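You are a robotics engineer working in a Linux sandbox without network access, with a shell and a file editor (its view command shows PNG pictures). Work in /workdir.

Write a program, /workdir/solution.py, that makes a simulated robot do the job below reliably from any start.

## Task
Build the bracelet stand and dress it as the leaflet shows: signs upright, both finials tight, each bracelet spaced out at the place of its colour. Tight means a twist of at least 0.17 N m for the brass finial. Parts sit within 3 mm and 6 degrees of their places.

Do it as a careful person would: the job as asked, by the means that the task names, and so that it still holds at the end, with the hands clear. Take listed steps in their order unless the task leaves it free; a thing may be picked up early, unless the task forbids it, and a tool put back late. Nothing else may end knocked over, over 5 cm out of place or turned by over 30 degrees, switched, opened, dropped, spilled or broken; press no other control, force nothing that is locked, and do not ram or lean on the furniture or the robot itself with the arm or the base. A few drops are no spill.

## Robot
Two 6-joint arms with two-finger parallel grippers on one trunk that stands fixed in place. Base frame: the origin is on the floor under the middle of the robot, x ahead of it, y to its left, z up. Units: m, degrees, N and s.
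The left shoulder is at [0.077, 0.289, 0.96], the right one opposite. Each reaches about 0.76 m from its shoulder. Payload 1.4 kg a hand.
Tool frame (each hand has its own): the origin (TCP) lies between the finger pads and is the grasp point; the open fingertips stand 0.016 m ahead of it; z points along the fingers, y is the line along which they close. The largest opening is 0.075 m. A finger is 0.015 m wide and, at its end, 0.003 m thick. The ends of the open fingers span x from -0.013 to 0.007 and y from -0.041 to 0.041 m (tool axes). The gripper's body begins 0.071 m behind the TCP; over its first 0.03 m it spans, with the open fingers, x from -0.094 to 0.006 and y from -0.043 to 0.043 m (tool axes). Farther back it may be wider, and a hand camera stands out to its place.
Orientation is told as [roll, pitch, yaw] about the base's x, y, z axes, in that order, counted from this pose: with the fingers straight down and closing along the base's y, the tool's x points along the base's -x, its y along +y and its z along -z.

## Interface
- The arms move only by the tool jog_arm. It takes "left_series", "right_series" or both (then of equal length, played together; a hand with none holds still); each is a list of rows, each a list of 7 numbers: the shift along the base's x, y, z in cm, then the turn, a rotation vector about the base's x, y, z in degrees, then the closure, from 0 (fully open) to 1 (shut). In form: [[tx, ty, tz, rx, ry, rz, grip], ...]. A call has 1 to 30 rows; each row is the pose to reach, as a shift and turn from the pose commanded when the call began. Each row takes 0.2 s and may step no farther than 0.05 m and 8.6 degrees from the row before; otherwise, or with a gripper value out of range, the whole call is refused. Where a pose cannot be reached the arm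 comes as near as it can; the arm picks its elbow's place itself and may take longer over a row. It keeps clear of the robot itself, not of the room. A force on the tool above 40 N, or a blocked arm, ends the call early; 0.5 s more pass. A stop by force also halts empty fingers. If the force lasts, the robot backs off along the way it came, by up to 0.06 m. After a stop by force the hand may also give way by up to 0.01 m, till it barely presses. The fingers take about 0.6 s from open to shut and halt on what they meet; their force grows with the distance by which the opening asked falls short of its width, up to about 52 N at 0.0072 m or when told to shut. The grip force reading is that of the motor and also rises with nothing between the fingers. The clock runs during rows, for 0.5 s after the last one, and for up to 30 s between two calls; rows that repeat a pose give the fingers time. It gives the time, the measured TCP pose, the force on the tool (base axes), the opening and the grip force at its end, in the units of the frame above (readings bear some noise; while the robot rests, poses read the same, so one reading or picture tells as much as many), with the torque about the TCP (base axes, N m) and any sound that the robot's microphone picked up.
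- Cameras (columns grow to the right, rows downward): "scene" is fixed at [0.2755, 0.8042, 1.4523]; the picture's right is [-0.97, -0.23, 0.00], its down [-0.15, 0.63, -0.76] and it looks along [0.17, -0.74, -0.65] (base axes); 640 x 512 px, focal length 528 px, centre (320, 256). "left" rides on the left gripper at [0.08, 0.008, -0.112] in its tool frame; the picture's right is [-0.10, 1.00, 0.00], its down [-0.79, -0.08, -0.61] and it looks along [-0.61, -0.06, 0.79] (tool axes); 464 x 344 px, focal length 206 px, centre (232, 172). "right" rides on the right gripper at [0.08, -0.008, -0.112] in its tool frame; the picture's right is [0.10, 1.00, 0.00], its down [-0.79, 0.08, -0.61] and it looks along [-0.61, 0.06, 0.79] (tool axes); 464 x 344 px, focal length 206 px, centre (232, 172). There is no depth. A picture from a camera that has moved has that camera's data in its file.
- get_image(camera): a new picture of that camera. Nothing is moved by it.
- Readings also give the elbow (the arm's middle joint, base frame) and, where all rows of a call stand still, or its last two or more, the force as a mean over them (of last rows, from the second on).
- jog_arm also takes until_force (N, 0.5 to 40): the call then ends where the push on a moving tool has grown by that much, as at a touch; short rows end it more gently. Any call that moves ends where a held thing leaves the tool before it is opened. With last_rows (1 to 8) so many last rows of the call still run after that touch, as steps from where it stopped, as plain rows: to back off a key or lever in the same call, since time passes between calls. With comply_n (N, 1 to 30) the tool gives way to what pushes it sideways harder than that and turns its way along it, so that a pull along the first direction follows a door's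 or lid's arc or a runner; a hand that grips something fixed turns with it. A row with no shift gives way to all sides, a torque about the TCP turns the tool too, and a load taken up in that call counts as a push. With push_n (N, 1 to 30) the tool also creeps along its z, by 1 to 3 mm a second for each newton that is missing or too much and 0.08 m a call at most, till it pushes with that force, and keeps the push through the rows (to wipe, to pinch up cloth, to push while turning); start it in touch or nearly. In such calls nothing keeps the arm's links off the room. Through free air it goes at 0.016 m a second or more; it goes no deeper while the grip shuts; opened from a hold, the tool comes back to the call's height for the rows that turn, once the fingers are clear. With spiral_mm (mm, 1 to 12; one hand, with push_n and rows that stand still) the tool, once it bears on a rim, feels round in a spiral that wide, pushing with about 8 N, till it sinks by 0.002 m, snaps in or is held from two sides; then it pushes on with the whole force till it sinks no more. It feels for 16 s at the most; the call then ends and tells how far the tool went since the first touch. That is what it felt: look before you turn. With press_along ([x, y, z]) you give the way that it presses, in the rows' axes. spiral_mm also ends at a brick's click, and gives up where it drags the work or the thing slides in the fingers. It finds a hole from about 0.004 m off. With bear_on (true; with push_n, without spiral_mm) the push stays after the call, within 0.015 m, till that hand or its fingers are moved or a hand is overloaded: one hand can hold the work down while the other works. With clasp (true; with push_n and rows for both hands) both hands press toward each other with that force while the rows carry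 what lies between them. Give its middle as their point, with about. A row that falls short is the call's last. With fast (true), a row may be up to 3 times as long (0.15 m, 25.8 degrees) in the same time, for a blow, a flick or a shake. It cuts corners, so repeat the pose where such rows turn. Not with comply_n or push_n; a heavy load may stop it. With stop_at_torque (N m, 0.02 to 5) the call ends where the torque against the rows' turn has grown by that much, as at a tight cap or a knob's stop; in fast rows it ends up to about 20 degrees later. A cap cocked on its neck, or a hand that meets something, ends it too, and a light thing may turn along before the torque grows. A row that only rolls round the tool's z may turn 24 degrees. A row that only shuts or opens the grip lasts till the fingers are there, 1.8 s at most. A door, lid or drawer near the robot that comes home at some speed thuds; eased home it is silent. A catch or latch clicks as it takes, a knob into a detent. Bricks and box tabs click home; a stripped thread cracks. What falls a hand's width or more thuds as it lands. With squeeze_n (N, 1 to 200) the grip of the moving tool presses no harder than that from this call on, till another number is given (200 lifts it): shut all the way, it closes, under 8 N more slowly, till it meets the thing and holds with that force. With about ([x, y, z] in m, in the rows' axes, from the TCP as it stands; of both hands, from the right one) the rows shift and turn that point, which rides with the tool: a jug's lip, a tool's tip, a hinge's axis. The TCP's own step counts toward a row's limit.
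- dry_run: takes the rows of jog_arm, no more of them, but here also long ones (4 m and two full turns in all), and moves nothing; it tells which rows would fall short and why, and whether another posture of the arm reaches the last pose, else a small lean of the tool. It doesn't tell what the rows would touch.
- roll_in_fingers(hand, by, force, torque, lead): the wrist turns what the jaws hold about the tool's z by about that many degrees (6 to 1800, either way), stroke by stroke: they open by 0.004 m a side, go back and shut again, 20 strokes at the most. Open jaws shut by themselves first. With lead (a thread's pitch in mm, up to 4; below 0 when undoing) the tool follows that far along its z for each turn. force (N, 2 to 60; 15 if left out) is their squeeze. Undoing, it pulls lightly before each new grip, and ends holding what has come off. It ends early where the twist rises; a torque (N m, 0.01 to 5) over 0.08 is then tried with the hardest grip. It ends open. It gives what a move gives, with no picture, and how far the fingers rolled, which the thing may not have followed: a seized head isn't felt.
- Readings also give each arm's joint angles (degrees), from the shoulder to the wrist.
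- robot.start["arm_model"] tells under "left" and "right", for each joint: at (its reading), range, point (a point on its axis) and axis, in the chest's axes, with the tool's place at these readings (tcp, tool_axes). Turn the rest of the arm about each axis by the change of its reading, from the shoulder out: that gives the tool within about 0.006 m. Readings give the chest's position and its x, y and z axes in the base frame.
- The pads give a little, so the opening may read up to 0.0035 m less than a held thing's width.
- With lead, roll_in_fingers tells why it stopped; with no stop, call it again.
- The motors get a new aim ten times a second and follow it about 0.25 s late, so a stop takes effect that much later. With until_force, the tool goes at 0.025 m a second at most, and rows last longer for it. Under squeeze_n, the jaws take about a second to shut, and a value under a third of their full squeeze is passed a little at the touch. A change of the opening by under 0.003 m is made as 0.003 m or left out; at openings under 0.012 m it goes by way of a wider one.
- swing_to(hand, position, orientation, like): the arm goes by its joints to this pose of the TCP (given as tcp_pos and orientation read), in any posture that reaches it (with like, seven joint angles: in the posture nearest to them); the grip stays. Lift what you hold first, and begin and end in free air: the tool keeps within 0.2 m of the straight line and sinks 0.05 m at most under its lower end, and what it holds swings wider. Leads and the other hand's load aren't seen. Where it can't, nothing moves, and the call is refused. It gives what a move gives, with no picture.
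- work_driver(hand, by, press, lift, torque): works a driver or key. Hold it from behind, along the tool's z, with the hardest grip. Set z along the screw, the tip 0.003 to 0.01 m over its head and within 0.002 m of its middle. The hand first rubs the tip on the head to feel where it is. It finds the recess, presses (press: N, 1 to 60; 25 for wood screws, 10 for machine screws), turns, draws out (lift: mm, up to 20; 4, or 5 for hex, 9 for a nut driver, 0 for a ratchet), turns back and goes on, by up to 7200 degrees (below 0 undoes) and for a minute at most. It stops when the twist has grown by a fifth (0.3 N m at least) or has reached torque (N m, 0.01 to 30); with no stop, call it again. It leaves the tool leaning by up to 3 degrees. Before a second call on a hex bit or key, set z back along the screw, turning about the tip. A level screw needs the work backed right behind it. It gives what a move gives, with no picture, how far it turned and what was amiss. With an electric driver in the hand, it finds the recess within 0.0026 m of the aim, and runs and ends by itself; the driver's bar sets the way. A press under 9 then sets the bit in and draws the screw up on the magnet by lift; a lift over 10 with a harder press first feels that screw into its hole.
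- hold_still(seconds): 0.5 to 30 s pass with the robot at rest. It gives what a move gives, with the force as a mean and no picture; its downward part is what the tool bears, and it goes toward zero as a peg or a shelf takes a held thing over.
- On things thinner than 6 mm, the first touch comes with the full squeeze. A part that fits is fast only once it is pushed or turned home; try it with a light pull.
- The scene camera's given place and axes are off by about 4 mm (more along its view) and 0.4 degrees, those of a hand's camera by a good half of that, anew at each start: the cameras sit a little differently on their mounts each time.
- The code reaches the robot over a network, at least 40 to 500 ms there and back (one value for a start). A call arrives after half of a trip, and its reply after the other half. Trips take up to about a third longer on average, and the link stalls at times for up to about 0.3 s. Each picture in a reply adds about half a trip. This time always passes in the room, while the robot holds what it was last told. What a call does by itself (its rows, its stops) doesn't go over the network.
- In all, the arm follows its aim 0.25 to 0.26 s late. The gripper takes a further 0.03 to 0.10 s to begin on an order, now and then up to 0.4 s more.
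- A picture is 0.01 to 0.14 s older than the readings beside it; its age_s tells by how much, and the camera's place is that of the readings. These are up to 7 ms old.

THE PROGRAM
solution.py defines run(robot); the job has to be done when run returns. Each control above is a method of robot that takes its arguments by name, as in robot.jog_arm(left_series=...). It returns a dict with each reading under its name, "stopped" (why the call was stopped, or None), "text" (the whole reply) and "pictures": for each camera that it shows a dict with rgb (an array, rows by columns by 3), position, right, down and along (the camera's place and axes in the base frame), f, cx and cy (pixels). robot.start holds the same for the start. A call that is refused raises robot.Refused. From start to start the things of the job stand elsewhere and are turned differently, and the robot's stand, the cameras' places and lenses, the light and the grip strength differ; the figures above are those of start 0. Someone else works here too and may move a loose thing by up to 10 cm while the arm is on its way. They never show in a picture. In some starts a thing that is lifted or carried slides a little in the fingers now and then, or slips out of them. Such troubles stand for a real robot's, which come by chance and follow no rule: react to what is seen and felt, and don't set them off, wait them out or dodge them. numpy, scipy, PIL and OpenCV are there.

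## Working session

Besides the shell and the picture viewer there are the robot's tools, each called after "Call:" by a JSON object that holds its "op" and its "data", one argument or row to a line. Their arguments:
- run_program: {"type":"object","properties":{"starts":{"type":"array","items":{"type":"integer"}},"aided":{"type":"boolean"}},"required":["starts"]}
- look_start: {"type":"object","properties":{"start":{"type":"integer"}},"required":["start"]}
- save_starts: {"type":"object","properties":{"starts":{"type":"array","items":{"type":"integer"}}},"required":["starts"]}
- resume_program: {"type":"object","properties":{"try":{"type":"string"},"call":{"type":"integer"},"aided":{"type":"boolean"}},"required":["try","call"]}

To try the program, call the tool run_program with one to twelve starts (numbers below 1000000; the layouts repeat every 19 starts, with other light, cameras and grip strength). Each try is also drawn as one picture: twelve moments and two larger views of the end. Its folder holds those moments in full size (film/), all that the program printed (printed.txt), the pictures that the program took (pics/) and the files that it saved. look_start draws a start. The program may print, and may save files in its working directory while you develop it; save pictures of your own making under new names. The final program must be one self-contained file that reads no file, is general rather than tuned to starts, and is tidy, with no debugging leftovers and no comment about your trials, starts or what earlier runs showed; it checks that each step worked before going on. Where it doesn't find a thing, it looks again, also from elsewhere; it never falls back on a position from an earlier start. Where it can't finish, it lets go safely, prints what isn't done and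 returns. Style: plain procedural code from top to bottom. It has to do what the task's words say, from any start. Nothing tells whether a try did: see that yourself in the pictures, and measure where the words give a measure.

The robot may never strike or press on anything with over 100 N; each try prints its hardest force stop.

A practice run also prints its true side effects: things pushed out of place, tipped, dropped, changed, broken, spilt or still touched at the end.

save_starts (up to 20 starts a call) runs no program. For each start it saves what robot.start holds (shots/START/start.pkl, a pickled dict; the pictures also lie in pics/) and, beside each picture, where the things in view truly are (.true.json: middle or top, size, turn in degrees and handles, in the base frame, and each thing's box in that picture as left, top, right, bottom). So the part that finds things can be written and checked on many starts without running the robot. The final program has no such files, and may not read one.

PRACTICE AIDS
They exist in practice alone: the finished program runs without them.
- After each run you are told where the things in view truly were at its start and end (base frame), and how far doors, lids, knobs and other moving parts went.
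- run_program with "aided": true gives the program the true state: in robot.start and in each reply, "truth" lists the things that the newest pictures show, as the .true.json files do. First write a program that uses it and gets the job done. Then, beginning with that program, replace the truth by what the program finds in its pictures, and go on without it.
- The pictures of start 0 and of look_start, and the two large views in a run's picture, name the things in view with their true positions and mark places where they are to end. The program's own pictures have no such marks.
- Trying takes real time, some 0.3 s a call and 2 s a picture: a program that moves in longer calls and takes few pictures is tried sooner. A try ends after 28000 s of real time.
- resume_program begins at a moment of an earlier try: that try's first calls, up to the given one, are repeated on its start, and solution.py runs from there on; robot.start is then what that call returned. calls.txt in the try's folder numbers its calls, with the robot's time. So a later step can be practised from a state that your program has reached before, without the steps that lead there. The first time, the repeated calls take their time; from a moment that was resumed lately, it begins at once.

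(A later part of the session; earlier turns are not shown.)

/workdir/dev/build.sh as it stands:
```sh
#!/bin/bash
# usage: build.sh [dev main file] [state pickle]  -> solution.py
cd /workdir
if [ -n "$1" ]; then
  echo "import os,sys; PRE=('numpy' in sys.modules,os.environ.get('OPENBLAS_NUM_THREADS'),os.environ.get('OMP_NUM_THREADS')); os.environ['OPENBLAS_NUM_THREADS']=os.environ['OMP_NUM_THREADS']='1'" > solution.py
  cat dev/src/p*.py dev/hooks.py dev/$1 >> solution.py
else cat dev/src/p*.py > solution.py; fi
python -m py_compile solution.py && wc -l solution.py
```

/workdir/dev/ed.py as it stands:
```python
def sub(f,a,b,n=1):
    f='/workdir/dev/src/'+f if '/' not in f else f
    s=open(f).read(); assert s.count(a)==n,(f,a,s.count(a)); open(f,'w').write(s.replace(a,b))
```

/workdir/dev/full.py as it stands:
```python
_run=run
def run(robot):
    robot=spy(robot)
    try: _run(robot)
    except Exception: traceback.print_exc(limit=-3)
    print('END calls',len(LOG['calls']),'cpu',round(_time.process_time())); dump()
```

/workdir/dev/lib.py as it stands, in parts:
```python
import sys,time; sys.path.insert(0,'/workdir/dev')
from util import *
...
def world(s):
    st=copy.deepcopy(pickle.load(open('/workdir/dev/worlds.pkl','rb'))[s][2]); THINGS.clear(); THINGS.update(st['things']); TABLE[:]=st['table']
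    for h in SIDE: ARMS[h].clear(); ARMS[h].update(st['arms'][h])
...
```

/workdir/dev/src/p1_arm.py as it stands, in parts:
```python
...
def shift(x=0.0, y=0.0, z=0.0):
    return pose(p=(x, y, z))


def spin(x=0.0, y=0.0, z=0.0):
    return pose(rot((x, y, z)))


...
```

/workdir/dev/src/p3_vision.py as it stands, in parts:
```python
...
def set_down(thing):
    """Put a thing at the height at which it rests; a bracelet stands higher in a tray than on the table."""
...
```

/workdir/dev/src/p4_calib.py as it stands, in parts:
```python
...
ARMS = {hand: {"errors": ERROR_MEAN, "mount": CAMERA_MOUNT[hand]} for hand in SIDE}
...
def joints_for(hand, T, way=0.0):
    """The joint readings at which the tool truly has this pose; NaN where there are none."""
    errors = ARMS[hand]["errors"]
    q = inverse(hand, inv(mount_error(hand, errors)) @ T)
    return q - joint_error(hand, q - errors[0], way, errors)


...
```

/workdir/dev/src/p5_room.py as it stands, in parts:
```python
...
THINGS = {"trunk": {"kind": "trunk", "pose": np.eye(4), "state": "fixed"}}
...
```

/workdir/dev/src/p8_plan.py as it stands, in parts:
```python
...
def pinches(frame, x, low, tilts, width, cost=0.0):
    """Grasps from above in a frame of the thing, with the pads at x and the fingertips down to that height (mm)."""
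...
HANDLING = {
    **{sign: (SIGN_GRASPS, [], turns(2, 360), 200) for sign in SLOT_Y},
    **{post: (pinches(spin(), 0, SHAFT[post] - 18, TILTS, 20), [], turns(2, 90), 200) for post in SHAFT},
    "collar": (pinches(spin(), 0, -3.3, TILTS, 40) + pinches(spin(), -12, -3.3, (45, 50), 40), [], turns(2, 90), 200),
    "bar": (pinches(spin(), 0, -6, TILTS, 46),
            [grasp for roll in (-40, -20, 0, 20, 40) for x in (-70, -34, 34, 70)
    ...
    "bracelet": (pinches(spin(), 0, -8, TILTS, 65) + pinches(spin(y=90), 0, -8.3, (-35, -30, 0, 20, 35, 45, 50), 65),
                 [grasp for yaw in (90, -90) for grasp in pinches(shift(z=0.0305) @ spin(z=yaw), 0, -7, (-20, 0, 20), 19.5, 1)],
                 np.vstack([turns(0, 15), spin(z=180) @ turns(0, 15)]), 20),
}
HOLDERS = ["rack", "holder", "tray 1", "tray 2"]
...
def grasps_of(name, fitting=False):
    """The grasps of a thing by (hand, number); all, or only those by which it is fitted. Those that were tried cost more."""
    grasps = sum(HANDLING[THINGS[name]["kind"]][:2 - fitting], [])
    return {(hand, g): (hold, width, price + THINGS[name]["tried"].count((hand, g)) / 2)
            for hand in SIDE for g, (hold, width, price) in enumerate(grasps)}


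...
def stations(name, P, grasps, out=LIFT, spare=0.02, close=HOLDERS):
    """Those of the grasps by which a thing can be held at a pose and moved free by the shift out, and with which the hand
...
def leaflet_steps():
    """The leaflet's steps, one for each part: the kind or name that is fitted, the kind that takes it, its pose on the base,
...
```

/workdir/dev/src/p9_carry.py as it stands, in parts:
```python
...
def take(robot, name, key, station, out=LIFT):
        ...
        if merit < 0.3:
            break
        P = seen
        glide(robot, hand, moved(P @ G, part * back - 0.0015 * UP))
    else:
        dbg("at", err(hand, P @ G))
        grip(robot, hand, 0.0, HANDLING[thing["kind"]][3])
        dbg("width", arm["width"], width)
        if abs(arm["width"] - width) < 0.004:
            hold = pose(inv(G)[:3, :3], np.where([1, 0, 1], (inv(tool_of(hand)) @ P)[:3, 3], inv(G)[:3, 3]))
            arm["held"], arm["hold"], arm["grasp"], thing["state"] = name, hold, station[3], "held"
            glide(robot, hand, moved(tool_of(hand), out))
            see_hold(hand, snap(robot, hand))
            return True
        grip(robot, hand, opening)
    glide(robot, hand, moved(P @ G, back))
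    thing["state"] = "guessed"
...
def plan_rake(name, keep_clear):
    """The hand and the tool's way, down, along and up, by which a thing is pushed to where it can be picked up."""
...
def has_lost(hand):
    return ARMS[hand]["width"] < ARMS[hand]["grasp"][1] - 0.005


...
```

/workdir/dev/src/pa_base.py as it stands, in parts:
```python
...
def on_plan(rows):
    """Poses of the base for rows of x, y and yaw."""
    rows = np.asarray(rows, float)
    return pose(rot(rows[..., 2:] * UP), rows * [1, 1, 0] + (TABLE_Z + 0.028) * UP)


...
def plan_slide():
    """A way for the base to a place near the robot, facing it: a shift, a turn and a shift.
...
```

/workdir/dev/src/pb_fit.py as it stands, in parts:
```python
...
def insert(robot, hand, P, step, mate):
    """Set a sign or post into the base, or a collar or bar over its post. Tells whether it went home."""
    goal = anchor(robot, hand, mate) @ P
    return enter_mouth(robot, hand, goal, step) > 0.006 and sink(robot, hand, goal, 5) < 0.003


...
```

View /tmp/o.png

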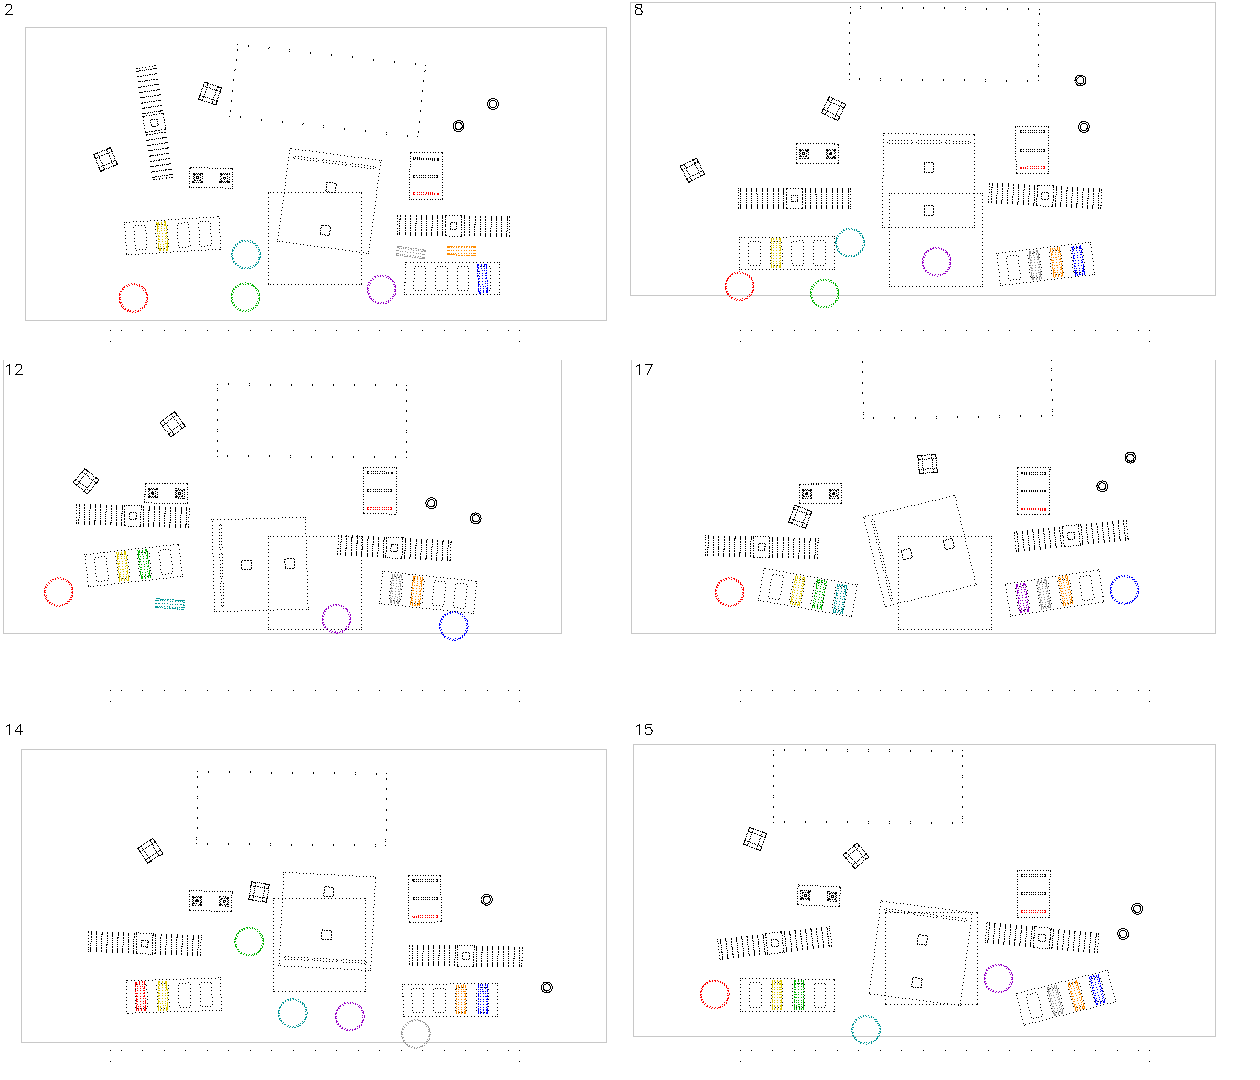

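```bash
cd /workdir/dev; cat > /tmp/e5.py <<'E'
import sys; sys.path.insert(0,'/workdir/dev')
from ed import sub
sub('p8_plan.py','''0, -7, (-20, 0, 20), 19.5, 1)],
''','''0, -7, (-20, 0, 20), 19.5, 1)]
                 + [grasp for y in (-0.031, 0.031) for grasp in pinches(shift(y=y) @ spin(y=90), 0, -4, (-30, -15, 0, 20, 40), 3, 1)],
''')
sub('p9_carry.py','''        if abs(arm["width"] - width) < 0.004:''','''        if abs(arm["width"] - width) < min(0.004, 0.6 * width):''')
sub('p9_carry.py','''    return ARMS[hand]["width"] < ARMS[hand]["grasp"][1] - 0.005''','''    width = ARMS[hand]["grasp"][1]
    return ARMS[hand]["width"] < max(width - 0.005, 0.4 * width)''')
E
python /tmp/e5.py; export OMP_NUM_THREADS=1 OPENBLAS_NUM_THREADS=1; cat > pl7.py <<'E'
from lib import *
import lib
for s,n in eval(sys.argv[1]):
    world(s)
    for t in THINGS.values():
        t['tried']=[]
        if t['kind'] in HANDLING: set_down(t)
    rows,way=plan_slide(); t0=time.time()
    if 'collar' in n:
        B=THINGS['base']['pose']=on_plan(rows[-1])
        for w in way: del THINGS[w]
        for st in leaflet_steps()[:5]: THINGS[st['part']].update(pose=B@st['place'],state='placed')
    f=stations(n,THINGS[n]['pose'],grasps_of(n))
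    if f: print(s,n,'direct',{k:round(v[0],1) for k,v in f.items()}); continue
    try:
        h,tools,P=plan_rake(n,rows[-1:]); print(s,n,h,THINGS[n]['pose'][:2,3],P[:2,3],tools[0][:3,2],joints_for(h,tools[2]).round(),'%.1f s'%(time.time()-t0),way,flush=True)
    except RuntimeError as e: print(s,n,e,'%.1f s'%(time.time()-t0))
E
(python pl7.py "[(2,'collar 1'),(3,'collar 2'),(4,'collar 2'),(6,'collar 2'),(14,'white bracelet')]" & python pl7.py "[(8,'collar 2'),(12,'collar 1'),(12,'collar 2'),(17,'collar 1'),(15,'teal bracelet')]"; wait)
```

```text
8 collar 2 direct {('left', 6): np.float64(0.9), ('left', 7): np.float64(1.0), ('left', 9): np.float64(1.0), ('left', 10): np.float64(1.1)}
12 collar 1 left [0.7569 0.3163] [0.6443 0.2513] [ 0.7071  0.     -0.7071] [   2.   80.   43.   12.   92. -101.] 1.1 s ['bar 1', 'purple bracelet']
2 collar 1 direct {('left', 8): np.float64(1.4), ('left', 9): np.float64(1.1)}
3 collar 2 left [0.7287 0.6104] [0.6594 0.5704] [ 0.8192  0.2195 -0.5299] [-24.  88.  36.  -2.  83. -97.] 1.4 s ['bar 2', 'purple bracelet']
4 collar 2 direct {('left', 7): np.float64(1.1), ('left', 8): np.float64(1.2), ('left', 9): np.float64(1.1), ('left', 10): np.float64(1.1)}
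6 collar 2 direct {('left', 7): np.float64(1.0)}
14 white bracelet direct {('right', 23): np.float64(1.2), ('right', 28): np.float64(1.4)}
12 collar 2 left [0.6304 0.5087] [0.5654 0.6213] [ 0.483   0.1294 -0.866 ] [-25.  66.  62.  24.  85.  83.] 1.1 s ['bar 1', 'purple bracelet']
17 collar 1 left [0.669  0.0388] [0.7026 0.1644] [ 0.6124 -0.3536 -0.7071] [18. 71. 61.  4. 82. 78.] 1.9 s []
15 teal bracelet direct {('left', 23): np.float64(1.4), ('left', 24): np.float64(2.5), ('left', 28): np.float64(1.4), ('left', 29): np.float64(1.5), ('left', 30): np.float64(3.1), ('left', 31): np.float64(2.8), ('right', 23): np.float64(1.7), ('right', 24): np.float64(2.8), ('right', 25): np.float64(1.4), ('right', 26): np.float64(1.7), ('right', 28): np.float64(2.2)}
```

```bash
cd /workdir/dev; ./build.sh full.py
```

```text
2310 solution.py
```

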